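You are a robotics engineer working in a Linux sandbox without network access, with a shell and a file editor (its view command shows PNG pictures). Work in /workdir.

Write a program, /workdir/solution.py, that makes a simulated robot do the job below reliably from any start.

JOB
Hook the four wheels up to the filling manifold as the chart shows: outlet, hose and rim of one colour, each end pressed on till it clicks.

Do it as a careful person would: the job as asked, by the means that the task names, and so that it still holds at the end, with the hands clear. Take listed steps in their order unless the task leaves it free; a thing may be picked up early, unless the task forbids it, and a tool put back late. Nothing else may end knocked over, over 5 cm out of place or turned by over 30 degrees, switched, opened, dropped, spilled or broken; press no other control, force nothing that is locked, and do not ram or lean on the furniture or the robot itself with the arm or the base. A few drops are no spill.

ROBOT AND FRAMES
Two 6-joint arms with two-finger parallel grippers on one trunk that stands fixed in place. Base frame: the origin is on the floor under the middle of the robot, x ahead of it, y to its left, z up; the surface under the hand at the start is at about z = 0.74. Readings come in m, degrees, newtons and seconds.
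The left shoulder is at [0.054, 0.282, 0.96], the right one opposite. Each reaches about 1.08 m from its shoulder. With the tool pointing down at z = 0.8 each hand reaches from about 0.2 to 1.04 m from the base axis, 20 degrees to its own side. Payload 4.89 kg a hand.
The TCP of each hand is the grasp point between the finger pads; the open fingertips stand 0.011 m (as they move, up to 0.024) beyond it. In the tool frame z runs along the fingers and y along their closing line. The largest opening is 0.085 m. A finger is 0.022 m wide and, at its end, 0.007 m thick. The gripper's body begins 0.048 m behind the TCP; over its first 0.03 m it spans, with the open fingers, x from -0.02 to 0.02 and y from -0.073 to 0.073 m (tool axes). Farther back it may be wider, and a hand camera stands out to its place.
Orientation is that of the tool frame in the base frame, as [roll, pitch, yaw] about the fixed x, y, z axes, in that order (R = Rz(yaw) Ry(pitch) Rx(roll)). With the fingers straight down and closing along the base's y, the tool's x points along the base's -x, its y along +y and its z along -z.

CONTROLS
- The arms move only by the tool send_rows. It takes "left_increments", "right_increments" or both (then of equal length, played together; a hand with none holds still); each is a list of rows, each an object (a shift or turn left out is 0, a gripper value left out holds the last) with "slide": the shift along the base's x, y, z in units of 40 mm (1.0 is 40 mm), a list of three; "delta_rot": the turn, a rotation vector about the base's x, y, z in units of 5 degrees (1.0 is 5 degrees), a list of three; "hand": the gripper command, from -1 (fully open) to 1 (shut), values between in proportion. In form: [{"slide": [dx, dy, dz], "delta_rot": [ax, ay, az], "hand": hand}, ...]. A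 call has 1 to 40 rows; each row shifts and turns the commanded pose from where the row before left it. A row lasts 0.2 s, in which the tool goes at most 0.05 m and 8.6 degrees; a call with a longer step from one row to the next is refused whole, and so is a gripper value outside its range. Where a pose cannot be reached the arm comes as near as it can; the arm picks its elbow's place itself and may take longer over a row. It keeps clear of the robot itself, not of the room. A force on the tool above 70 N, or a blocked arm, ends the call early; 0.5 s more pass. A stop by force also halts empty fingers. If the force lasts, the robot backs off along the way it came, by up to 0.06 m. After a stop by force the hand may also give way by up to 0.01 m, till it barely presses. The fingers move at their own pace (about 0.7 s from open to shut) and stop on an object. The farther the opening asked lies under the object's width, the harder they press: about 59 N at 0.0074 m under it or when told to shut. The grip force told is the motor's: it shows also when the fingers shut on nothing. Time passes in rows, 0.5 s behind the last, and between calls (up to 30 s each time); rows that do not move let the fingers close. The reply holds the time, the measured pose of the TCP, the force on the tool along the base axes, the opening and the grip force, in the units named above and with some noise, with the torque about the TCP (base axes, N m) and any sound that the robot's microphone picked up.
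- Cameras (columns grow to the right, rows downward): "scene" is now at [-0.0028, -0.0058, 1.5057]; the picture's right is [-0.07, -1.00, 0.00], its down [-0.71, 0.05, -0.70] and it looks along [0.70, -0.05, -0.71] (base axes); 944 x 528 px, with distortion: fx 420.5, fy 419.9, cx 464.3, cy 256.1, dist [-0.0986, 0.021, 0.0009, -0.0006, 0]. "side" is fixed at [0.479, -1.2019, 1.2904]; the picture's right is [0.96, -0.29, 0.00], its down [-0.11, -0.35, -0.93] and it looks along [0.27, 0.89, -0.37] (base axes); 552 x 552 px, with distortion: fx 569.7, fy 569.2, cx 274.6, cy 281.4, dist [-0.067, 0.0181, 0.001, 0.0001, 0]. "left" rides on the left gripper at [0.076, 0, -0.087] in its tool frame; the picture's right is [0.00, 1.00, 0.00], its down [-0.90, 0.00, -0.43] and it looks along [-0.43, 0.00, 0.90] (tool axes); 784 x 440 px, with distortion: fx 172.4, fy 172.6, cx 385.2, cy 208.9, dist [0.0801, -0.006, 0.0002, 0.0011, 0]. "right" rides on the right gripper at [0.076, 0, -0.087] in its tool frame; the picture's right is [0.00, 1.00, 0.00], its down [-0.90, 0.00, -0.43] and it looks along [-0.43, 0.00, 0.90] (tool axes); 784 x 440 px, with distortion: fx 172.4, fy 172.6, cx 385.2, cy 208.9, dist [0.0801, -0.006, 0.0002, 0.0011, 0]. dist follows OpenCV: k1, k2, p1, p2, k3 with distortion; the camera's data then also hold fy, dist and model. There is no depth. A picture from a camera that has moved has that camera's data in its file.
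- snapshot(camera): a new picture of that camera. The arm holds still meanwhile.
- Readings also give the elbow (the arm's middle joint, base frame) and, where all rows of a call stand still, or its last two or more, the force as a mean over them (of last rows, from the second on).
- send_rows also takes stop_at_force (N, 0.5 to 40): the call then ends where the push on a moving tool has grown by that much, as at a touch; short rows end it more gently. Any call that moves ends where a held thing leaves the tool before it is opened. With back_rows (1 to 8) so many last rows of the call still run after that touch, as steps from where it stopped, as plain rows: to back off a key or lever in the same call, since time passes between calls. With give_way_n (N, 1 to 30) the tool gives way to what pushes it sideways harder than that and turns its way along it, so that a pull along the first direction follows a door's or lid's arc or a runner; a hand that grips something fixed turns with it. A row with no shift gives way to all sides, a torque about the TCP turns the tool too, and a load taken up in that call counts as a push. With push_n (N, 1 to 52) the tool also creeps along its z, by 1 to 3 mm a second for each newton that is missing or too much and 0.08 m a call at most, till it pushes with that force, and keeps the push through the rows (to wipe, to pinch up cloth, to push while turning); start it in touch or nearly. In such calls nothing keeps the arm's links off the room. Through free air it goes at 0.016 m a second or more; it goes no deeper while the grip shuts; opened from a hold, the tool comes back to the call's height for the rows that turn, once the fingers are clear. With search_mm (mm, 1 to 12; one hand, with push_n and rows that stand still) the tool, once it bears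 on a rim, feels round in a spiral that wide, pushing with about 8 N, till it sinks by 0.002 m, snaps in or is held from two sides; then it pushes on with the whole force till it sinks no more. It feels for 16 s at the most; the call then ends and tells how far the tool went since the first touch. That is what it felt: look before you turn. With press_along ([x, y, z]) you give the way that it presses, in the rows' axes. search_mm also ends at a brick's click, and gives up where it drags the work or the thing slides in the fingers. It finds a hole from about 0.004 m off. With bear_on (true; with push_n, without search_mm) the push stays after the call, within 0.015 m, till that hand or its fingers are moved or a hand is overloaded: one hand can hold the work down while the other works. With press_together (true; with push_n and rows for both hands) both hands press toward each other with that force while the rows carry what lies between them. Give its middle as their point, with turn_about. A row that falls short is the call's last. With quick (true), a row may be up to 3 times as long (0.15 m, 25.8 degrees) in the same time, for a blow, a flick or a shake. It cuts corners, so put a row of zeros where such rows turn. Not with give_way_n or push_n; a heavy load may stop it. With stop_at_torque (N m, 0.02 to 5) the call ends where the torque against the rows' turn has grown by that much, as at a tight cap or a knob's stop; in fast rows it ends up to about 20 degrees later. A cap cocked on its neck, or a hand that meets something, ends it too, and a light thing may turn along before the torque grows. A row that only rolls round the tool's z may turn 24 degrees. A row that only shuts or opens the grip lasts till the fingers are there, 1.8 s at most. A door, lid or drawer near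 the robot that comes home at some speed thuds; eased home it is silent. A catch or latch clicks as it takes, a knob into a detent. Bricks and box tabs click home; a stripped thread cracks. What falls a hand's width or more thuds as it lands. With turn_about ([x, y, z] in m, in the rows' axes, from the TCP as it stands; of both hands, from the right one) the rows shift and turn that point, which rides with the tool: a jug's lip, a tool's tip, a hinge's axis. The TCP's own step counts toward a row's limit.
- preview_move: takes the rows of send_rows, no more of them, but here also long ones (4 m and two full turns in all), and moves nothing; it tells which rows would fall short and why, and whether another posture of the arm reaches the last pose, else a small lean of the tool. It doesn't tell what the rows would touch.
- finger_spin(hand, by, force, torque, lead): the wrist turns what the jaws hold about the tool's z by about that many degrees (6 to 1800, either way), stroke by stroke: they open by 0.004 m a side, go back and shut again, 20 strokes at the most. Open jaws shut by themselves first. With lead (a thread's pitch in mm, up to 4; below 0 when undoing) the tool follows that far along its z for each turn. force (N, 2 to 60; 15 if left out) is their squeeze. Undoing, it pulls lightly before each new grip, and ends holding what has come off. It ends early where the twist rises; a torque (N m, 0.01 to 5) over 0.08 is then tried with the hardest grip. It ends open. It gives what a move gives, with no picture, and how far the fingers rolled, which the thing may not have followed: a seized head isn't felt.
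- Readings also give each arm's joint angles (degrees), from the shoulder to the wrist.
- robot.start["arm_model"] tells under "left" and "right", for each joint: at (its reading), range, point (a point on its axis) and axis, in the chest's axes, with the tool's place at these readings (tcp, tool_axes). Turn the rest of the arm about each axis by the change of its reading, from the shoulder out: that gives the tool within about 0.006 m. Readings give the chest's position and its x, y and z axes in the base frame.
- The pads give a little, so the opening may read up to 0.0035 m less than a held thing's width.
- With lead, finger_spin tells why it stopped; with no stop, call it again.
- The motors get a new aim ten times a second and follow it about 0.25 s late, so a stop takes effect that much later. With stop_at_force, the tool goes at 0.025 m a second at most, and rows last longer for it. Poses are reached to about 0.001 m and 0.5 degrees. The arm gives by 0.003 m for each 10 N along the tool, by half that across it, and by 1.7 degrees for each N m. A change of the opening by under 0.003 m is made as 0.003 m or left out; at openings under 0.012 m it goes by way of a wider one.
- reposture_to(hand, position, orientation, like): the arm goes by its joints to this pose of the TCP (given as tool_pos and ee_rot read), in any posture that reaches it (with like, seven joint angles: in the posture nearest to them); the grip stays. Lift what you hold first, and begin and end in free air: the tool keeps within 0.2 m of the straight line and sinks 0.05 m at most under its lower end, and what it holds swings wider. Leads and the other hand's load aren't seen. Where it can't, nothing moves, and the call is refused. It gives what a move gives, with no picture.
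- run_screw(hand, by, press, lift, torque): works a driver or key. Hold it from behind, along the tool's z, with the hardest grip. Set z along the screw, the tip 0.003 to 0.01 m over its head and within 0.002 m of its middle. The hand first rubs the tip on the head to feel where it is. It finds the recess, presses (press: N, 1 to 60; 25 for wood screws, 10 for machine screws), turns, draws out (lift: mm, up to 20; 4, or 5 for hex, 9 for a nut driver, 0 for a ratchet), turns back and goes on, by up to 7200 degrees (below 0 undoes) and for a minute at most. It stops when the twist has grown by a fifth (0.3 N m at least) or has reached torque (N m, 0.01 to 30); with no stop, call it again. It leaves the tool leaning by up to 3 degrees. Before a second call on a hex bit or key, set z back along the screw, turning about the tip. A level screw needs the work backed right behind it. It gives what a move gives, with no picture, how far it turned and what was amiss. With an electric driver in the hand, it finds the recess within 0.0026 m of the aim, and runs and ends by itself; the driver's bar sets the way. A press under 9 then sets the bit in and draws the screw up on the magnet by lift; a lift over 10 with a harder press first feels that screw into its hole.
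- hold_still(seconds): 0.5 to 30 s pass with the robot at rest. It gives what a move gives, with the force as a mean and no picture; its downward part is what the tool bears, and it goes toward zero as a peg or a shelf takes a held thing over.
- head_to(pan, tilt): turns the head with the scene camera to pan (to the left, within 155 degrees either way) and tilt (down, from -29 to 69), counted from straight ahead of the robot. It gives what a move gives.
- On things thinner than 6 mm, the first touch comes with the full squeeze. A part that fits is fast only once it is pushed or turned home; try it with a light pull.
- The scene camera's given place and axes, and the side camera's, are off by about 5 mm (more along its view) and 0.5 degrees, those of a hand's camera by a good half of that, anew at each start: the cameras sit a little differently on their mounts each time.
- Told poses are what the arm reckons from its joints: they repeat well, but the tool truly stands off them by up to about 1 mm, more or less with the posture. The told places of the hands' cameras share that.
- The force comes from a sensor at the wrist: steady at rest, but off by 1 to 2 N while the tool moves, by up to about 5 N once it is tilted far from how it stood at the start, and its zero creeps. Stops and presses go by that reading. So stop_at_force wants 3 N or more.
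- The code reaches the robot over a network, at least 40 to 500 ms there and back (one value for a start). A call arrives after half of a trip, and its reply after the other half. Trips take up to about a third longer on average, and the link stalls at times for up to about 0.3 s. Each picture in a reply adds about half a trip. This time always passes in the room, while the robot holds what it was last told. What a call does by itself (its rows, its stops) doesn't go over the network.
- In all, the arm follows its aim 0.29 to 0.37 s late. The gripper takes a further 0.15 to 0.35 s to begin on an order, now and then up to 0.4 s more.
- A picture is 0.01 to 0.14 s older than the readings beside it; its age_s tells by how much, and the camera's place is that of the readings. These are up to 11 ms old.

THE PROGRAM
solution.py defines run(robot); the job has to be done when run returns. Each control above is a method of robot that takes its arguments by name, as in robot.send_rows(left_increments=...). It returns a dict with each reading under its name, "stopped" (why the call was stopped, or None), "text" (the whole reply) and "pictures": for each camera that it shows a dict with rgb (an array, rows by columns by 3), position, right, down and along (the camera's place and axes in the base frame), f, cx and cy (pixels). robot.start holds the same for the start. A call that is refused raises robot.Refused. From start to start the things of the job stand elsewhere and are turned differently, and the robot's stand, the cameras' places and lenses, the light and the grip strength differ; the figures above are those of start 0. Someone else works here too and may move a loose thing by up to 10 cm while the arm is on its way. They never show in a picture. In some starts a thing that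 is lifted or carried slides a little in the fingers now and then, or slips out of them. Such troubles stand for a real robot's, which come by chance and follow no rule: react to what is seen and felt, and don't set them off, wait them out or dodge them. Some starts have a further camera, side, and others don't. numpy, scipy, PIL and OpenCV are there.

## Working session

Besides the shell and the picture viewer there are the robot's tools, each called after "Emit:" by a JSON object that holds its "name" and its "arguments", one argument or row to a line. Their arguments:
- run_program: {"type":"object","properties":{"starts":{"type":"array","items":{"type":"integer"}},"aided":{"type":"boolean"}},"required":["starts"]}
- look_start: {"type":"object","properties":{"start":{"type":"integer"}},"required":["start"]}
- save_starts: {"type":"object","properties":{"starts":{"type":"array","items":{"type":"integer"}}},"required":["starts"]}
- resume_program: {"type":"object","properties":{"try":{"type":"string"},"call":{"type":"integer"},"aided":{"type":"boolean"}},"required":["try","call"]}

Start 0 reads:
time_s: 0.0
left_tool_pos: [0.6381, 0.2617, 1.0857]
left_ee_rot: [-180.0, 0.1, -179.9]
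left_force: [0.0, 0.0, 0.0]
left_moment: [0.0, 0.0, 0.0]
left_gripper_width: 0.0853
left_gripper_force: 0.1
left_joint angles: [2.4, 12.9, 0.0, 84.0, 97.0, 90.0, 2.5]
left_elbow: [0.1539, 0.4089, 1.374]
right_tool_pos: [0.7084, -0.3673, 1.0425]
right_ee_rot: [-179.9, 0.0, 180.0]
right_force: [0.0, 0.0, 0.0]
right_moment: [0.0, 0.0, 0.0]
right_gripper_width: 0.0853
right_gripper_force: 0.1
right_joint angles: [-7.2, 20.8, 0.0, 79.8, 100.7, 90.1, -7.2]
right_elbow: [0.2111, -0.432, 1.3571]
chest position: [-0.0001, -0.0001, 0.9601]
chest axes: [[1.0, 0.0, 0.0], [0.0, 1.0, 0.0], [0.0, 0.0, 1.0]]
head pan, tilt: [-3.9, 45.6]
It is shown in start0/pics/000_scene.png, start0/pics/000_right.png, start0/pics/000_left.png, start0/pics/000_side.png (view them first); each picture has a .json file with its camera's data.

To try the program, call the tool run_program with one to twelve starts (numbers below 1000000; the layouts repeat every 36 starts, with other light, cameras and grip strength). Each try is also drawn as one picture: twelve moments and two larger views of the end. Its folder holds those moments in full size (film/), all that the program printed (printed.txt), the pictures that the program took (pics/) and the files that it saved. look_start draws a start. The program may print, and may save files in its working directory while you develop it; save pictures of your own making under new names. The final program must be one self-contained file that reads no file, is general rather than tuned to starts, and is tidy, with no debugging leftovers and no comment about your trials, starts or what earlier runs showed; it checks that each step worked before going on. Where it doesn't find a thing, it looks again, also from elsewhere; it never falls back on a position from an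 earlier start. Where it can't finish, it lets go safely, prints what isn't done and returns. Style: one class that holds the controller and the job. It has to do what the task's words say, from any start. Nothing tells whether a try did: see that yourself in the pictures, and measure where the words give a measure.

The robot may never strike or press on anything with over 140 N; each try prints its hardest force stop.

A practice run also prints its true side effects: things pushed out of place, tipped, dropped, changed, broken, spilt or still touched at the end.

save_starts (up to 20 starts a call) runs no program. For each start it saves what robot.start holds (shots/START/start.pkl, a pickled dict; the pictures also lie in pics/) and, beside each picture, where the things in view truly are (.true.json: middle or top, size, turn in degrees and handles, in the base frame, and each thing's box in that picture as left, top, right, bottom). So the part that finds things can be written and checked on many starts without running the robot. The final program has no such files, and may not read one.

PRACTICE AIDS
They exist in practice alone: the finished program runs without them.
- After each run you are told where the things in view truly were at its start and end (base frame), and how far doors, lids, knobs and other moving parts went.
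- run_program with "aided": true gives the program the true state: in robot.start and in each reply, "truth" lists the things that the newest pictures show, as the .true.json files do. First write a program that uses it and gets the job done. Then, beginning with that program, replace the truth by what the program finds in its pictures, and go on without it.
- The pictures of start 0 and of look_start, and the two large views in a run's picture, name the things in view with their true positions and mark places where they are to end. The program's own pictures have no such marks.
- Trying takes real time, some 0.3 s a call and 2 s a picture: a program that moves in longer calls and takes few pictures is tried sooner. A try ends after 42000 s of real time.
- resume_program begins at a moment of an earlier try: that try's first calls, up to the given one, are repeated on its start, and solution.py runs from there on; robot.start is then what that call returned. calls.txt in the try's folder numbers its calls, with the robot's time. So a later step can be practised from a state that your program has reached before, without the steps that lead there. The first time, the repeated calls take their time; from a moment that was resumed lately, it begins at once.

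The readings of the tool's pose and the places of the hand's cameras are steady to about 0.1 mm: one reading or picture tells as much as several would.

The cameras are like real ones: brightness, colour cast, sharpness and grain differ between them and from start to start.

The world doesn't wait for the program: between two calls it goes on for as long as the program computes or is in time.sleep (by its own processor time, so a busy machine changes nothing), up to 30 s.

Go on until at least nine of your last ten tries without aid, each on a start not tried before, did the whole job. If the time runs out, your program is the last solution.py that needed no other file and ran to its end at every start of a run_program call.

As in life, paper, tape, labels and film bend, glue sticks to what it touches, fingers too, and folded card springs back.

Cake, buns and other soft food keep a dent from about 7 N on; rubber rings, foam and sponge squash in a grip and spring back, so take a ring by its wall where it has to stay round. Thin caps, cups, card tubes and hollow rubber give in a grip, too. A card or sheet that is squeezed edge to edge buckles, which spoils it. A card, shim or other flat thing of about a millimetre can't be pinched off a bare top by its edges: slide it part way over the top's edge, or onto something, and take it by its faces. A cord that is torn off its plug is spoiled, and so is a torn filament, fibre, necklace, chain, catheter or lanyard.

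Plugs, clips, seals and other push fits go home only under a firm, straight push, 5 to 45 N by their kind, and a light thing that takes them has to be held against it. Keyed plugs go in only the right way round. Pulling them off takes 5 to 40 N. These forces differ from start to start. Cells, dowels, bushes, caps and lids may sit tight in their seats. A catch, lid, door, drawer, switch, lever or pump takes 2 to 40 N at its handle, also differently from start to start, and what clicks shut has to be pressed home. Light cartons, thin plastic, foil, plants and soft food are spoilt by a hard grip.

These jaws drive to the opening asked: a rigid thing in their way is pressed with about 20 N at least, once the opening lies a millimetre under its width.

```bash
cd /workdir; ls -laR . | head -50; cat start0/pics/*.json; nproc; free -g; python -V; pip list 2>/dev/null
```

```text
.:
total 16
drwxr-xr-x  4 agent agent 4096 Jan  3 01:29 .
drwxr-xr-x 22 root  root  4096 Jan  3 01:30 ..
drwxr-xr-x  2 agent agent 4096 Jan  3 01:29 pics
drwxr-xr-x  3 agent agent 4096 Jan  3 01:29 start0

./pics:
total 8
drwxr-xr-x 2 agent agent 4096 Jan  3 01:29 .
drwxr-xr-x 4 agent agent 4096 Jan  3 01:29 ..

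./start0:
total 12
drwxr-xr-x 3 agent agent 4096 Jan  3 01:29 .
drwxr-xr-x 4 agent agent 4096 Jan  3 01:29 ..
drwxr-xr-x 2 agent agent 4096 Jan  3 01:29 pics

./start0/pics:
total 2052
drwxr-xr-x 2 agent agent   4096 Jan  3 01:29 .
drwxr-xr-x 3 agent agent   4096 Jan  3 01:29 ..
-rw-r--r-- 1 agent agent    273 Jan  1  1970 000_left.json
-rw-r--r-- 1 agent agent 481458 Jan  1  1970 000_left.png
-rw-r--r-- 1 agent agent    273 Jan  1  1970 000_right.json
-rw-r--r-- 1 agent agent 412819 Jan  1  1970 000_right.png
-rw-r--r-- 1 agent agent    277 Jan  1  1970 000_scene.json
-rw-r--r-- 1 agent agent 757350 Jan  1  1970 000_scene.png
-rw-r--r-- 1 agent agent    274 Jan  1  1970 000_side.json
-rw-r--r-- 1 agent agent 418330 Jan  1  1970 000_side.png
{"position": [0.5617, 0.2609, 1.1709], "right": [-0.0016, 1.0, -0.0005], "down": [0.9023, 0.0016, 0.4312], "along": [0.4312, 0.0003, -0.9023], "f": 172.4, "cx": 385.2, "cy": 208.9, "fy": 172.6, "dist": [0.0801, -0.006, 0.0002, 0.0011, 0], "model": "radial", "age_s": 0.039}{"position": [0.6311, -0.367, 1.1288], "right": [-0.0009, 1.0, -0.0029], "down": [0.9028, 0.002, 0.4301], "along": [0.4301, -0.0022, -0.9028], "f": 172.4, "cx": 385.2, "cy": 208.9, "fy": 172.6, "dist": [0.0801, -0.006, 0.0002, 0.0011, 0], "model": "radial", "age_s": 0.015}{"position": [-0.0028, -0.0058, 1.5057], "right": [-0.0686, -0.9976, 0.0], "down": [-0.7122, 0.049, -0.7003], "along": [0.6986, -0.048, -0.7139], "f": 420.5, "cx": 464.3, "cy": 256.1, "fy": 419.9, "dist": [-0.0986, 0.021, 0.0009, -0.0006, 0], "model": "radial", "age_s": 0.023}{"position": [0.479, -1.2019, 1.2904], "right": [0.9572, -0.2893, 0.0], "down": [-0.1056, -0.3496, -0.9309], "along": [0.2693, 0.8911, -0.3652], "f": 569.7, "cx": 274.6, "cy": 281.4, "fy": 569.2, "dist": [-0.067, 0.0181, 0.001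, 0.0001, 0], "model": "radial", "age_s": 0.044}2
               total        used        free      shared  buff/cache   available
Mem:               3           0           3           0           0           3
Swap:              0           0           0
Python 3.13.15
```

View /workdir/start0/pics/000_scene.png

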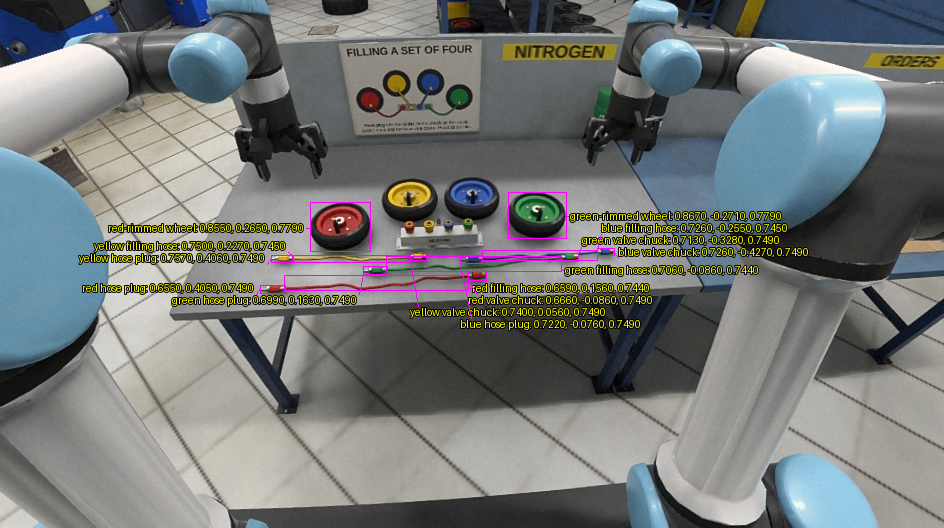

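View /workdir/start0/pics/000_right.png

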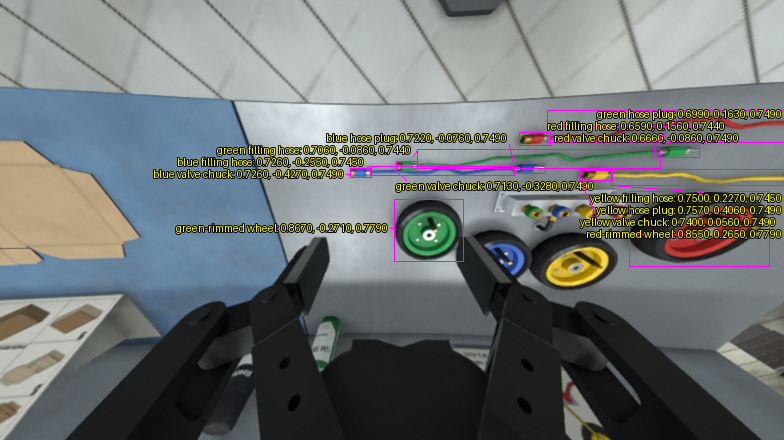

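View /workdir/start0/pics/000_left.png

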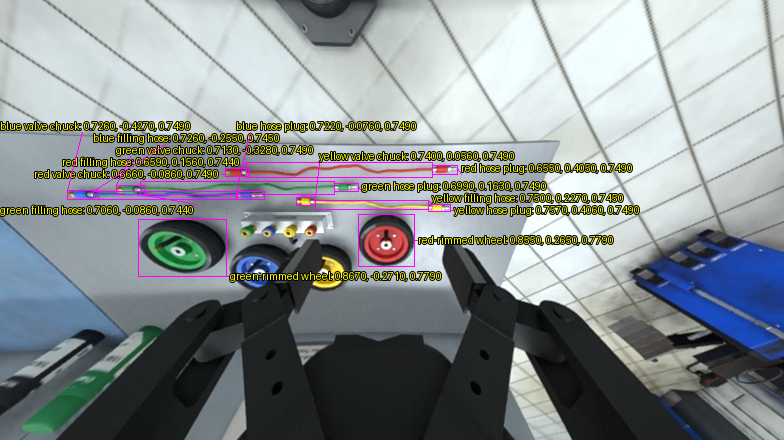

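View /workdir/start0/pics/000_side.png

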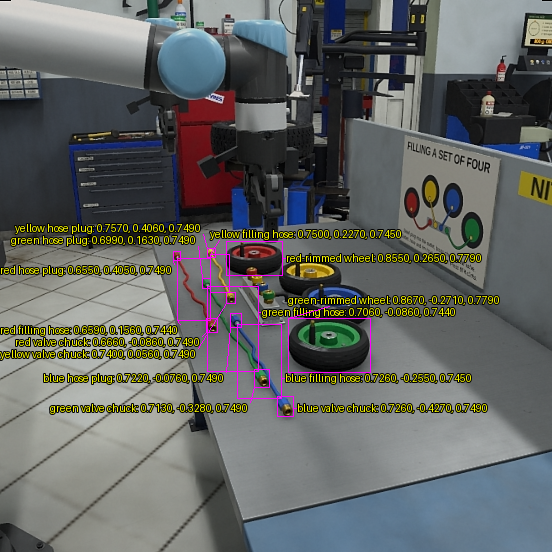

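Emit:
{"name": "save_starts", "arguments": {
  "starts": [0,1,2,3,4,5,6,7,8,9,10,11,12,13,14,15,16,17,18,19]
}}

```text
shots/0: start.pkl, pics/000_scene.true.json, pics/000_right.true.json, pics/000_left.true.json, pics/000_side.true.json
shots/1: start.pkl, pics/000_scene.true.json, pics/000_right.true.json, pics/000_left.true.json, pics/000_side.true.json
shots/2: start.pkl, pics/000_scene.true.json, pics/000_right.true.json, pics/000_left.true.json, pics/000_side.true.json
shots/3: start.pkl, pics/000_scene.true.json, pics/000_right.true.json, pics/000_left.true.json, pics/000_side.true.json
shots/4: start.pkl, pics/000_scene.true.json, pics/000_right.true.json, pics/000_left.true.json, pics/000_side.true.json
shots/5: start.pkl, pics/000_scene.true.json, pics/000_right.true.json, pics/000_left.true.json, pics/000_side.true.json
shots/6: start.pkl, pics/000_scene.true.json, pics/000_right.true.json, pics/000_left.true.json, pics/000_side.true.json
shots/7: start.pkl, pics/000_scene.true.json, pics/000_right.true.json, pics/000_left.true.json, pics/000_side.true.json
shots/8: start.pkl, pics/000_scene.true.json, pics/000_right.true.json, pics/000_left.true.json, pics/000_side.true.json
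shots/9: start.pkl, pics/000_scene.true.json, pics/000_right.true.json, pics/000_left.true.json, pics/000_side.true.json
shots/10: start.pkl, pics/000_scene.true.json, pics/000_right.true.json, pics/000_left.true.json, pics/000_side.true.json
shots/11: start.pkl, pics/000_scene.true.json, pics/000_right.true.json, pics/000_left.true.json, pics/000_side.true.json
shots/12: start.pkl, pics/000_scene.true.json, pics/000_right.true.json, pics/000_left.true.json, pics/000_side.true.json
shots/13: start.pkl, pics/000_scene.true.json, pics/000_right.true.json, pics/000_left.true.json, pics/000_side.true.json
shots/14: start.pkl, pics/000_scene.true.json, pics/000_right.true.json, pics/000_left.true.json, pics/000_side.true.json
shots/15: start.pkl, pics/000_scene.true.json, pics/000_right.true.json, pics/000_left.true.json, pics/000_side.true.json
shots/16: start.pkl, pics/000_scene.true.json, pics/000_right.true.json, pics/000_left.true.json, pics/000_side.true.json
shots/17: start.pkl, pics/000_scene.true.json, pics/000_right.true.json, pics/000_left.true.json, pics/000_side.true.json
shots/18: start.pkl, pics/000_scene.true.json, pics/000_right.true.json, pics/000_left.true.json, pics/000_side.true.json
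shots/19: start.pkl, pics/000_scene.true.json, pics/000_right.true.json, pics/000_left.true.json, pics/000_side.true.json
```

Emit:
{"name": "save_starts", "arguments": {
  "starts": [20,21,22,23,24,25,26,27,28,29,30,31,32,33,34,35]
}}

```text
shots/20: start.pkl, pics/000_scene.true.json, pics/000_right.true.json, pics/000_left.true.json, pics/000_side.true.json
shots/21: start.pkl, pics/000_scene.true.json, pics/000_right.true.json, pics/000_left.true.json, pics/000_side.true.json
shots/22: start.pkl, pics/000_scene.true.json, pics/000_right.true.json, pics/000_left.true.json, pics/000_side.true.json
shots/23: start.pkl, pics/000_scene.true.json, pics/000_right.true.json, pics/000_left.true.json, pics/000_side.true.json
shots/24: start.pkl, pics/000_scene.true.json, pics/000_right.true.json, pics/000_left.true.json, pics/000_side.true.json
shots/25: start.pkl, pics/000_scene.true.json, pics/000_right.true.json, pics/000_left.true.json, pics/000_side.true.json
shots/26: start.pkl, pics/000_scene.true.json, pics/000_right.true.json, pics/000_left.true.json, pics/000_side.true.json
shots/27: start.pkl, pics/000_scene.true.json, pics/000_right.true.json, pics/000_left.true.json, pics/000_side.true.json
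shots/28: start.pkl, pics/000_scene.true.json, pics/000_right.true.json, pics/000_left.true.json, pics/000_side.true.json
shots/29: start.pkl, pics/000_scene.true.json, pics/000_right.true.json, pics/000_left.true.json, pics/000_side.true.json
shots/30: start.pkl, pics/000_scene.true.json, pics/000_right.true.json, pics/000_left.true.json, pics/000_side.true.json
shots/31: start.pkl, pics/000_scene.true.json, pics/000_right.true.json, pics/000_left.true.json, pics/000_side.true.json
shots/32: start.pkl, pics/000_scene.true.json, pics/000_right.true.json, pics/000_left.true.json, pics/000_side.true.json
shots/33: start.pkl, pics/000_scene.true.json, pics/000_right.true.json, pics/000_left.true.json, pics/000_side.true.json
shots/34: start.pkl, pics/000_scene.true.json, pics/000_right.true.json, pics/000_left.true.json, pics/000_side.true.json
shots/35: start.pkl, pics/000_scene.true.json, pics/000_right.true.json, pics/000_left.true.json, pics/000_side.true.json
```

```bash
cd /workdir; ls -R shots/0; cat shots/0/pics/000_scene.true.json; python -c "
import pickle
d=pickle.load(open('shots/0/start.pkl','rb'))
for k,v in d.items():
    if k=='pictures':
        for c,p in v.items(): print(c,{a:(b.shape if hasattr(b,'shape') else b) for a,b in p.items()})
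    else: print(k,repr(v))
"; python -c "
import cv2, scipy, numpy; print(cv2.__version__, scipy.__version__, numpy.__version__)
import matplotlib"
```

```text
shots/0:
pics
start.pkl

shots/0/pics:
000_left.json
000_left.png
000_left.true.json
000_right.json
000_right.png
000_right.true.json
000_scene.json
000_scene.png
000_scene.true.json
000_side.json
000_side.png
000_side.true.json
{"time_s": 0.0, "things": [{"name": "red filling hose", "centre": [0.659, 0.156, 0.744], "corners": [[0.655, 0.376, 0.749], [0.655, 0.376, 0.749], [0.666, -0.064, 0.749], [0.666, -0.064, 0.749]], "top_z": 0.749, "box": [284, 275, 468, 290]}, {"name": "red hose plug", "centre": [0.655, 0.405, 0.749], "size": [0.018, 0.018, 0.058], "yaw": -172.0, "tilt": 90, "foot_top_z": [0.74, 0.758], "box": [260, 285, 285, 293]}, {"name": "red valve chuck", "centre": [0.666, -0.086, 0.749], "size": [0.018, 0.018, 0.043], "yaw": -175.0, "tilt": 90, "foot_top_z": [0.74, 0.758], "box": [468, 271, 486, 280]}, {"name": "green filling hose", "centre": [0.706, -0.086, 0.744], "corners": [[0.7, 0.134, 0.749], [0.7, 0.134, 0.749], [0.712, -0.306, 0.749], [0.712, -0.306, 0.749]], "top_z": 0.749, "box": [386, 256, 561, 271]}, {"name": "green hose plug", "centre": [0.699, 0.163, 0.749], "size": [0.018, 0.018, 0.058], "yaw": -171.0, "tilt": 90, "foot_top_z": [0.74, 0.758], "box": [363, 266, 387, 274]}, {"name": "green valve chuck", "centre": [0.713, -0.328, 0.749], "size": [0.018, 0.018, 0.043], "yaw": -174.0, "tilt": 90, "foot_top_z": [0.74, 0.758], "box": [561, 253, 578, 261]}, {"name": "yellow filling hose", "centre": [0.75, 0.227, 0.745], "corners": [[0.755, 0.377, 0.749], [0.741, 0.077, 0.749], [0.741, 0.077, 0.749], [0.755, 0.377, 0.749]], "top_z": 0.749, "box": [292, 255, 410, 262]}, {"name": "yellow hose plug",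 "centre": [0.757, 0.406, 0.749], "size": [0.018, 0.018, 0.058], "yaw": -175.0, "tilt": 90, "foot_top_z": [0.74, 0.758], "box": [271, 255, 293, 262]}, {"name": "yellow valve chuck", "centre": [0.74, 0.056, 0.749], "size": [0.018, 0.018, 0.043], "yaw": -179.0, "tilt": 90, "foot_top_z": [0.74, 0.758], "box": [410, 253, 426, 260]}, {"name": "blue filling hose", "centre": [0.726, -0.255, 0.745], "corners": [[0.722, -0.105, 0.749], [0.722, -0.105, 0.749], [0.726, -0.405, 0.749], [0.726, -0.405, 0.749]], "top_z": 0.749, "box": [482, 250, 597, 260]}, {"name": "blue hose plug", "centre": [0.722, -0.076, 0.749], "size": [0.018, 0.018, 0.058], "yaw": -171.0, "tilt": 90, "foot_top_z": [0.74, 0.758], "box": [460, 255, 482, 263]}, {"name": "blue valve chuck", "centre": [0.726, -0.427, 0.749], "size": [0.018, 0.018, 0.043], "yaw": -174.0, "tilt": 90, "foot_top_z": [0.74, 0.758], "box": [597, 248, 614, 255]}, {"name": "green-rimmed wheel", "centre": [0.867, -0.271, 0.779], "size": [0.161, 0.161, 0.078], "yaw": -93.0, "tilt": 0, "foot_top_z": [0.74, 0.818], "box": [508, 192, 566, 238]}, {"name": "red-rimmed wheel", "centre": [0.855, 0.265, 0.779], "size": [0.161, 0.161, 0.078], "yaw": -90.0, "tilt": 0, "foot_top_z": [0.74, 0.818], "box": [310, 202, 370, 251]}]}stopped None
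text 'time_s: 0.0\nleft_tool_pos: [0.6381, 0.2617, 1.0857]\nleft_ee_rot: [-180.0, 0.1, -179.9]\nleft_force: [0.0, 0.0, 0.0]\nleft_moment: [0.0, 0.0, 0.0]\nleft_gripper_width: 0.0853\nleft_gripper_force: 0.1\nleft_joint angles: [2.4, 12.9, 0.0, 84.0, 97.0, 90.0, 2.5]\nleft_elbow: [0.1539, 0.4089, 1.374]\nright_tool_pos: [0.7084, -0.3673, 1.0425]\nright_ee_rot: [-179.9, 0.0, 180.0]\nright_force: [0.0, 0.0, 0.0]\nright_moment: [0.0, 0.0, 0.0]\nright_gripper_width: 0.0853\nright_gripper_force: 0.1\nright_joint angles: [-7.2, 20.8, 0.0, 79.8, 100.7, 90.1, -7.2]\nright_elbow: [0.2111, -0.432, 1.3571]\nchest position: [-0.0001, -0.0001, 0.9601]\nchest axes: [[1.0, 0.0, 0.0], [0.0, 1.0, 0.0], [0.0, 0.0, 1.0]]\nhead pan, tilt: [-3.9, 45.6]'
time_s 0.0
left_tool_pos [0.6381, 0.2617, 1.0857]
left_ee_rot [-180.0, 0.1, -179.9]
left_force [0.0, 0.0, 0.0]
left_moment [0.0, 0.0, 0.0]
left_gripper_width 0.0853
left_gripper_force 0.1
left_joint angles [2.4, 12.9, 0.0, 84.0, 97.0, 90.0, 2.5]
left_elbow [0.1539, 0.4089, 1.374]
right_tool_pos [0.7084, -0.3673, 1.0425]
right_ee_rot [-179.9, 0.0, 180.0]
right_force [0.0, 0.0, 0.0]
right_moment [0.0, 0.0, 0.0]
right_gripper_width 0.0853
right_gripper_force 0.1
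right_joint angles [-7.2, 20.8, 0.0, 79.8, 100.7, 90.1, -7.2]
right_elbow [0.2111, -0.432, 1.3571]
chest position [-0.0001, -0.0001, 0.9601]
chest axes [[1.0, 0.0, 0.0], [0.0, 1.0, 0.0], [0.0, 0.0, 1.0]]
head pan, tilt [-3.9, 45.6]
scene {'position': (3,), 'right': (3,), 'down': (3,), 'along': (3,), 'f': 420.5, 'cx': 464.3, 'cy': 256.1, 'fy': 419.9, 'dist': (5,), 'model': 'radial', 'age_s': 0.023, 'rgb': (528, 944, 3)}
right {'position': (3,), 'right': (3,), 'down': (3,), 'along': (3,), 'f': 172.4, 'cx': 385.2, 'cy': 208.9, 'fy': 172.6, 'dist': (5,), 'model': 'radial', 'age_s': 0.015, 'rgb': (440, 784, 3)}
left {'position': (3,), 'right': (3,), 'down': (3,), 'along': (3,), 'f': 172.4, 'cx': 385.2, 'cy': 208.9, 'fy': 172.6, 'dist': (5,), 'model': 'radial', 'age_s': 0.039, 'rgb': (440, 784, 3)}
side {'position': (3,), 'right': (3,), 'down': (3,), 'along': (3,), 'f': 569.7, 'cx': 274.6, 'cy': 281.4, 'fy': 569.2, 'dist': (5,), 'model': 'radial', 'age_s': 0.044, 'rgb': (552, 552, 3)}
arm_model {'left': {'at': [2.4, 12.88, 0.0, 84.02, 97.01, 90.01, 2.47], 'range': [[-170.0, 170.0], [-95.0, 112.0], [0.0, 0.0], [2.0, 164.0], [-66.0, 273.0], [-170.0, 170.0], [-175.0, 175.0]], 'point': [[0.06, 0.42, 0.0], [0.0542, 0.2821, 0.0], [0.0542, 0.2821, 0.0], [0.1544, 0.409, 0.4143], [0.5432, 0.3927, 0.3672], [0.5379, 0.2658, 0.3672], [0.638, 0.2617, 0.2674]], 'axis': [[0.0, 0.0, -1.0], [0.0419, 0.9991, 0.0], [0.0, 0.0, 0.0], [0.0419, 0.9991, 0.0], [-0.0419, -0.9991, 0.0], [0.9991, -0.0419, 0.0019], [-0.0019, -0.0001, 1.0]], 'slides': [False, False, False, False, False, False, False], 'tcp': [0.6382, 0.2617, 0.1254], 'tool_axes': [[-1.0, -0.0012, -0.0019], [-0.0012, 1.0, 0.0001], [0.0019, 0.0001, -1.0]]}, 'right': {'at': [-7.21, 20.84, 0.0, 79.83, 100.73, 90.13, -7.23], 'range': [[-170.0,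 170.0], [-95.0, 112.0], [0.0, 0.0], [2.0, 164.0], [-66.0, 273.0], [-170.0, 170.0], [-175.0, 175.0]], 'point': [[0.06, -0.42, 0.0], [0.0773, -0.2831, 0.0], [0.0773, -0.2831, 0.0], [0.2109, -0.432, 0.3972], [0.5931, -0.4804, 0.3246], [0.609, -0.3544, 0.3246], [0.7083, -0.3672, 0.2247]], 'axis': [[0.0, 0.0, 1.0], [0.1255, 0.9921, 0.0], [0.0, 0.0, 0.0], [0.1255, 0.9921, 0.0], [-0.1255, -0.9921, 0.0], [-0.9921, 0.1255, -0.0011], [0.0008, -0.0024, -1.0]], 'slides': [False, False, False, False, False, False, False], 'tcp': [0.7084, -0.3675, 0.0827], 'tool_axes': [[-1.0, -0.0004, -0.0008], [-0.0004, 1.0, -0.0024], [0.0008, -0.0024, -1.0]]}}
4.12.0 1.16.1 2.3.5Traceback (most recent call last):
  File "<string>", line 3, in <module>
    import matplotlib
ModuleNotFoundError: No module named 'matplotlib'
```

```bash
cd /workdir; mkdir -p tmp; cat > tmp/m.py <<'E'
import cv2, numpy as np, pickle, json
ims=[]
for s in range(36):
    d=pickle.load(open(f'shots/{s}/start.pkl','rb'))
    im=d['pictures']['scene']['rgb'][:,:,::-1].copy()
    im=cv2.resize(im,None,fx=0.5,fy=0.5,interpolation=cv2.INTER_AREA)
    cv2.putText(im,str(s),(5,25),0,0.8,(0,0,255),2)
    ims.append(im)
    print(s,list(d['pictures']),im.shape,d['left_tool_pos'],d['left_ee_rot'],d['right_tool_pos'],d['right_ee_rot'],d['head pan, tilt'],d['pictures']['scene']['position'],d['pictures']['scene']['f'],d['pictures']['left']['f'],d['pictures']['left']['rgb'].shape, d['chest position'])
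for k in range(3):
    cv2.imwrite(f'tmp/m{k}.png',np.vstack([np.hstack(ims[k*12+i*3:k*12+i*3+3]) for i in range(4)]))
E
python tmp/m.py
```

```text
0 ['scene', 'right', 'left', 'side'] (264, 472, 3) [0.6381, 0.2617, 1.0857] [-180.0, 0.1, -179.9] [0.7084, -0.3673, 1.0425] [-179.9, 0.0, 180.0] [-3.9, 45.6] [-0.0028 -0.0058  1.5057] 420.5 172.4 (440, 784, 3) [-0.0001, -0.0001, 0.9601]
1 ['scene', 'right', 'left', 'side'] (264, 472, 3) [0.5713, 0.2035, 1.0503] [180.0, 0.0, 180.0] [0.5999, -0.3864, 1.0065] [180.0, 0.0, -180.0] [-3.2, 43.9] [-1.3000e-03 -4.6000e-03  1.5082e+00] 477.2 172.4 (440, 784, 3) [0.0002, 0.0, 0.96]
2 ['scene', 'right', 'left', 'side'] (264, 472, 3) [0.5246, 0.1976, 1.0754] [-180.0, 0.0, 180.0] [0.5792, -0.3102, 1.0266] [-180.0, 0.0, 180.0] [1.7, 45.8] [-0.003   0.0026  1.5053] 446.3 172.4 (440, 784, 3) [0.0, -0.0001, 0.9599]
3 ['scene', 'right', 'left', 'side'] (264, 472, 3) [0.5237, 0.3002, 1.0524] [180.0, 0.0, -180.0] [0.5334, -0.1724, 1.0729] [180.0, 0.0, 180.0] [8.6, 45.0] [-0.0032  0.0126  1.5065] 493.2 172.4 (440, 784, 3) [-0.0, -0.0004, 0.9599]
4 ['scene', 'right', 'left', 'side'] (264, 472, 3) [0.6923, 0.2657, 0.9973] [-180.0, -0.1, 180.0] [0.6303, -0.3057, 0.9897] [180.0, 0.0, 180.0] [-4.8, 45.1] [-0.0026 -0.0069  1.5064] 484.8 172.4 (440, 784, 3) [-0.0001, -0.0001, 0.9601]
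5 ['scene', 'right', 'left', 'side'] (264, 472, 3) [0.5812, 0.386, 0.9943] [180.0, 0.0, 180.0] [0.55, -0.108, 1.0721] [179.9, 0.1, -180.0] [4.5, 43.0] [-8.0000e-04  6.8000e-03  1.5095e+00] 427.5 172.4 (440, 784, 3) [-0.0001, -0.0001, 0.9597]
6 ['scene', 'right', 'left', 'side'] (264, 472, 3) [0.5203, 0.2074, 1.0648] [179.9, 0.0, 179.8] [0.6883, -0.349, 1.0165] [-179.8, 0.1, 180.0] [-4.7, 44.9] [-0.0024 -0.0068  1.5066] 465.1 172.4 (440, 784, 3) [0.0001, 0.0, 0.9601]
7 ['scene', 'right', 'left', 'side'] (264, 472, 3) [0.6765, 0.2944, 1.08] [180.0, 0.0, 180.0] [0.5262, -0.1932, 1.019] [-180.0, 0.0, -180.0] [0.9, 44.9] [-2.1000e-03  1.3000e-03  1.5067e+00] 473.2 172.4 (440, 784, 3) [0.0, 0.0, 0.96]
8 ['scene', 'right', 'left', 'side'] (264, 472, 3) [0.5567, 0.2398, 1.0361] [-180.0, 0.0, -180.0] [0.6959, -0.3315, 1.0438] [180.0, 0.0, 180.0] [-4.2, 45.7] [-0.003  -0.0062  1.5055] 394.4 172.4 (440, 784, 3) [0.0001, -0.0001, 0.96]
9 ['scene', 'right', 'left', 'side'] (264, 472, 3) [0.5171, 0.2163, 1.04] [-180.0, 0.0, 180.0] [0.5198, -0.2087, 1.0677] [180.0, 0.0, 180.0] [6.9, 45.4] [-0.0031  0.01    1.506 ] 373.1 172.4 (440, 784, 3) [0.0002, -0.0, 0.9599]
10 ['scene', 'right', 'left', 'side'] (264, 472, 3) [0.5955, 0.3155, 1.0012] [-180.0, 0.0, -180.0] [0.6954, -0.3646, 1.0351] [-179.8, 0.1, 180.0] [-0.8, 45.0] [-2.1000e-03 -1.2000e-03  1.5065e+00] 432.7 172.4 (440, 784, 3) [-0.0, -0.0, 0.9599]
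11 ['scene', 'right', 'left', 'side'] (264, 472, 3) [0.6872, 0.3081, 1.0092] [-179.9, 0.0, -180.0] [0.6462, -0.3142, 1.0715] [-180.0, 0.0, -180.0] [-2.0, 45.8] [-0.0028 -0.0029  1.5055] 481.7 172.4 (440, 784, 3) [-0.0, 0.0001, 0.9598]
12 ['scene', 'right', 'left', 'side'] (264, 472, 3) [0.5314, 0.1784, 1.0747] [180.0, 0.0, 180.0] [0.6357, -0.3776, 1.0433] [-179.8, 0.0, 180.0] [1.0, 44.9] [-2.2000e-03  1.4000e-03  1.5067e+00] 375.3 172.4 (440, 784, 3) [-0.0, 0.0001, 0.9601]
13 ['scene', 'right', 'left', 'side'] (264, 472, 3) [0.6111, 0.2909, 1.0301] [-180.0, 0.0, 180.0] [0.6225, -0.2757, 1.0514] [180.0, 0.0, 180.0] [3.3, 45.6] [-0.0028  0.0048  1.5057] 397.6 172.4 (440, 784, 3) [-0.0001, -0.0001, 0.9598]
14 ['scene', 'right', 'left', 'side'] (264, 472, 3) [0.5041, 0.2443, 1.0964] [-179.9, 0.0, -180.0] [0.573, -0.1829, 1.0316] [179.9, 0.0, 179.9] [3.6, 43.3] [-9.0000e-04  5.4000e-03  1.5091e+00] 403.7 172.4 (440, 784, 3) [-0.0001, 0.0001, 0.9599]
15 ['scene', 'right', 'left', 'side'] (264, 472, 3) [0.6764, 0.2853, 1.0752] [179.9, 0.1, 179.8] [0.5535, -0.249, 1.0048] [-180.0, 0.0, 180.0] [-3.1, 44.1] [-0.0016 -0.0045  1.5078] 389.4 172.4 (440, 784, 3) [-0.0001, 0.0001, 0.96]
16 ['scene', 'right', 'left', 'side'] (264, 472, 3) [0.5138, 0.224, 0.9929] [180.0, 0.0, -180.0] [0.5306, -0.1804, 1.0198] [180.0, 0.0, 180.0] [-3.0, 46.3] [-0.0034 -0.0043  1.5046] 453.9 172.4 (440, 784, 3) [0.0001, -0.0, 0.96]
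17 ['scene', 'right', 'left', 'side'] (264, 472, 3) [0.5214, 0.207, 1.0892] [-180.0, 0.0, 180.0] [0.6474, -0.2193, 1.0604] [180.0, 0.0, 180.0] [5.0, 44.3] [-0.002   0.0073  1.5075] 491.5 172.4 (440, 784, 3) [-0.0001, 0.0, 0.96]
18 ['scene', 'right', 'left', 'side'] (264, 472, 3) [0.5547, 0.2413, 1.0833] [180.0, 0.0, 180.0] [0.7102, -0.2882, 1.0114] [-180.0, 0.0, 180.0] [-0.3, 44.0] [-1.400e-03 -5.000e-04  1.508e+00] 441.4 172.4 (440, 784, 3) [-0.0001, 0.0001, 0.9602]
19 ['scene', 'right', 'left', 'side'] (264, 472, 3) [0.6672, 0.269, 1.0348] [180.0, 0.0, 180.0] [0.6421, -0.2152, 1.0148] [-180.0, 0.0, 180.0] [2.3, 45.4] [-0.0026  0.0034  1.5059] 477.4 172.4 (440, 784, 3) [0.0, -0.0001, 0.96]
20 ['scene', 'right', 'left', 'side'] (264, 472, 3) [0.6611, 0.337, 1.0555] [180.0, 0.0, -180.0] [0.6121, -0.3207, 1.0686] [-180.0, 0.0, 179.9] [-1.0, 44.6] [-1.8000e-03 -1.4000e-03  1.5072e+00] 428.4 172.4 (440, 784, 3) [-0.0, 0.0, 0.9599]
21 ['scene', 'right', 'left', 'side'] (264, 472, 3) [0.5187, 0.2127, 1.0723] [180.0, 0.1, -180.0] [0.6745, -0.2375, 1.0354] [180.0, 0.0, -180.0] [2.3, 44.5] [-0.0018  0.0034  1.5073] 439.7 172.4 (440, 784, 3) [0.0001, 0.0001, 0.9599]
22 ['scene', 'right', 'left', 'side'] (264, 472, 3) [0.5599, 0.2181, 0.9906] [-180.0, 0.0, -180.0] [0.5665, -0.2924, 1.0755] [180.0, 0.0, -180.0] [1.5, 44.6] [-0.0019  0.0022  1.5072] 483.3 172.4 (440, 784, 3) [0.0001, 0.0001, 0.96]
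23 ['scene', 'right', 'left', 'side'] (264, 472, 3) [0.5243, 0.3785, 1.0973] [-180.0, 0.0, 180.0] [0.5458, -0.1264, 1.0442] [180.0, 0.0, 180.0] [7.8, 43.4] [-0.0016  0.0116  1.5089] 441.2 172.4 (440, 784, 3) [0.0001, 0.0, 0.9599]
24 ['scene', 'right', 'left', 'side'] (264, 472, 3) [0.665, 0.2534, 1.0623] [-180.0, 0.0, -179.9] [0.6094, -0.2814, 1.0107] [179.9, -0.1, -179.9] [-3.7, 44.6] [-0.002  -0.0054  1.5071] 483.1 172.4 (440, 784, 3) [-0.0001, 0.0, 0.9601]
25 ['scene', 'right', 'left', 'side'] (264, 472, 3) [0.6221, 0.1938, 1.0856] [-180.0, 0.0, -180.0] [0.5234, -0.2006, 1.0776] [180.0, 0.0, 180.0] [2.9, 45.3] [-0.0025  0.0042  1.5061] 502.7 172.4 (440, 784, 3) [0.0002, -0.0, 0.9599]
26 ['scene', 'right', 'left', 'side'] (264, 472, 3) [0.5444, 0.1309, 1.0197] [180.0, -0.1, -180.0] [0.579, -0.2757, 1.0652] [-180.0, 0.0, -180.0] [-5.1, 44.7] [-0.0022 -0.0074  1.507 ] 440.8 172.4 (440, 784, 3) [-0.0, 0.0001, 0.96]
27 ['scene', 'right', 'left', 'side'] (264, 472, 3) [0.5665, 0.2905, 1.0024] [180.0, 0.0, -180.0] [0.6207, -0.2065, 1.0199] [-180.0, 0.0, -180.0] [12.4, 47.7] [-0.0065  0.0174  1.5026] 410.7 172.4 (440, 784, 3) [0.0001, 0.0, 0.9603]
28 ['scene', 'right', 'left', 'side'] (264, 472, 3) [0.6007, 0.2081, 1.0842] [-180.0, 0.0, -180.0] [0.6453, -0.2548, 1.0384] [-180.0, 0.0, -180.0] [1.3, 44.0] [-1.400e-03  1.900e-03  1.508e+00] 458.6 172.4 (440, 784, 3) [-0.0001, 0.0002, 0.9599]
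29 ['scene', 'right', 'left', 'side'] (264, 472, 3) [0.5745, 0.2433, 1.0887] [180.0, -0.1, 179.9] [0.5438, -0.2603, 0.9913] [-180.0, 0.0, 180.0] [2.6, 44.9] [-0.0022  0.0039  1.5067] 385.8 172.4 (440, 784, 3) [-0.0001, 0.0001, 0.96]
30 ['scene', 'right', 'left', 'side'] (264, 472, 3) [0.6112, 0.1919, 1.0651] [180.0, 0.0, -180.0] [0.618, -0.2388, 0.9886] [-180.0, 0.0, -180.0] [6.6, 46.3] [-0.0038  0.0096  1.5046] 372.6 172.4 (440, 784, 3) [-0.0002, 0.0001, 0.96]
31 ['scene', 'right', 'left', 'side'] (264, 472, 3) [0.5873, 0.2216, 0.9959] [-180.0, 0.0, -180.0] [0.655, -0.3208, 1.0275] [180.0, 0.0, -180.0] [-0.7, 45.0] [-2.2000e-03 -1.1000e-03  1.5065e+00] 442.2 172.4 (440, 784, 3) [-0.0002, -0.0001, 0.9601]
32 ['scene', 'right', 'left', 'side'] (264, 472, 3) [0.6573, 0.3903, 1.0432] [-180.0, 0.0, -180.0] [0.6118, -0.2175, 1.0279] [-180.0, 0.0, 180.0] [3.0, 46.0] [-0.0032  0.0044  1.5051] 376.8 172.4 (440, 784, 3) [-0.0001, -0.0, 0.9601]
33 ['scene', 'right', 'left', 'side'] (264, 472, 3) [0.5317, 0.1774, 1.076] [-180.0, 0.0, 180.0] [0.6207, -0.2706, 1.078] [180.0, 0.1, 179.9] [1.2, 45.0] [-0.0022  0.0018  1.5066] 375.1 172.4 (440, 784, 3) [-0.0, 0.0, 0.96]
34 ['scene', 'right', 'left', 'side'] (264, 472, 3) [0.6397, 0.177, 1.0244] [-180.0, 0.1, -180.0] [0.5448, -0.3241, 0.9994] [180.0, 0.0, -180.0] [-10.5, 47.4] [-0.0056 -0.0149  1.5031] 385.2 172.4 (440, 784, 3) [0.0001, 0.0, 0.9601]
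35 ['scene', 'right', 'left', 'side'] (264, 472, 3) [0.5827, 0.2612, 1.0783] [-180.0, 0.0, 180.0] [0.6141, -0.3334, 1.0093] [-180.0, 0.0, -180.0] [-3.4, 44.4] [-0.0018 -0.0051  1.5074] 427.9 172.4 (440, 784, 3) [0.0, 0.0, 0.9601]
```

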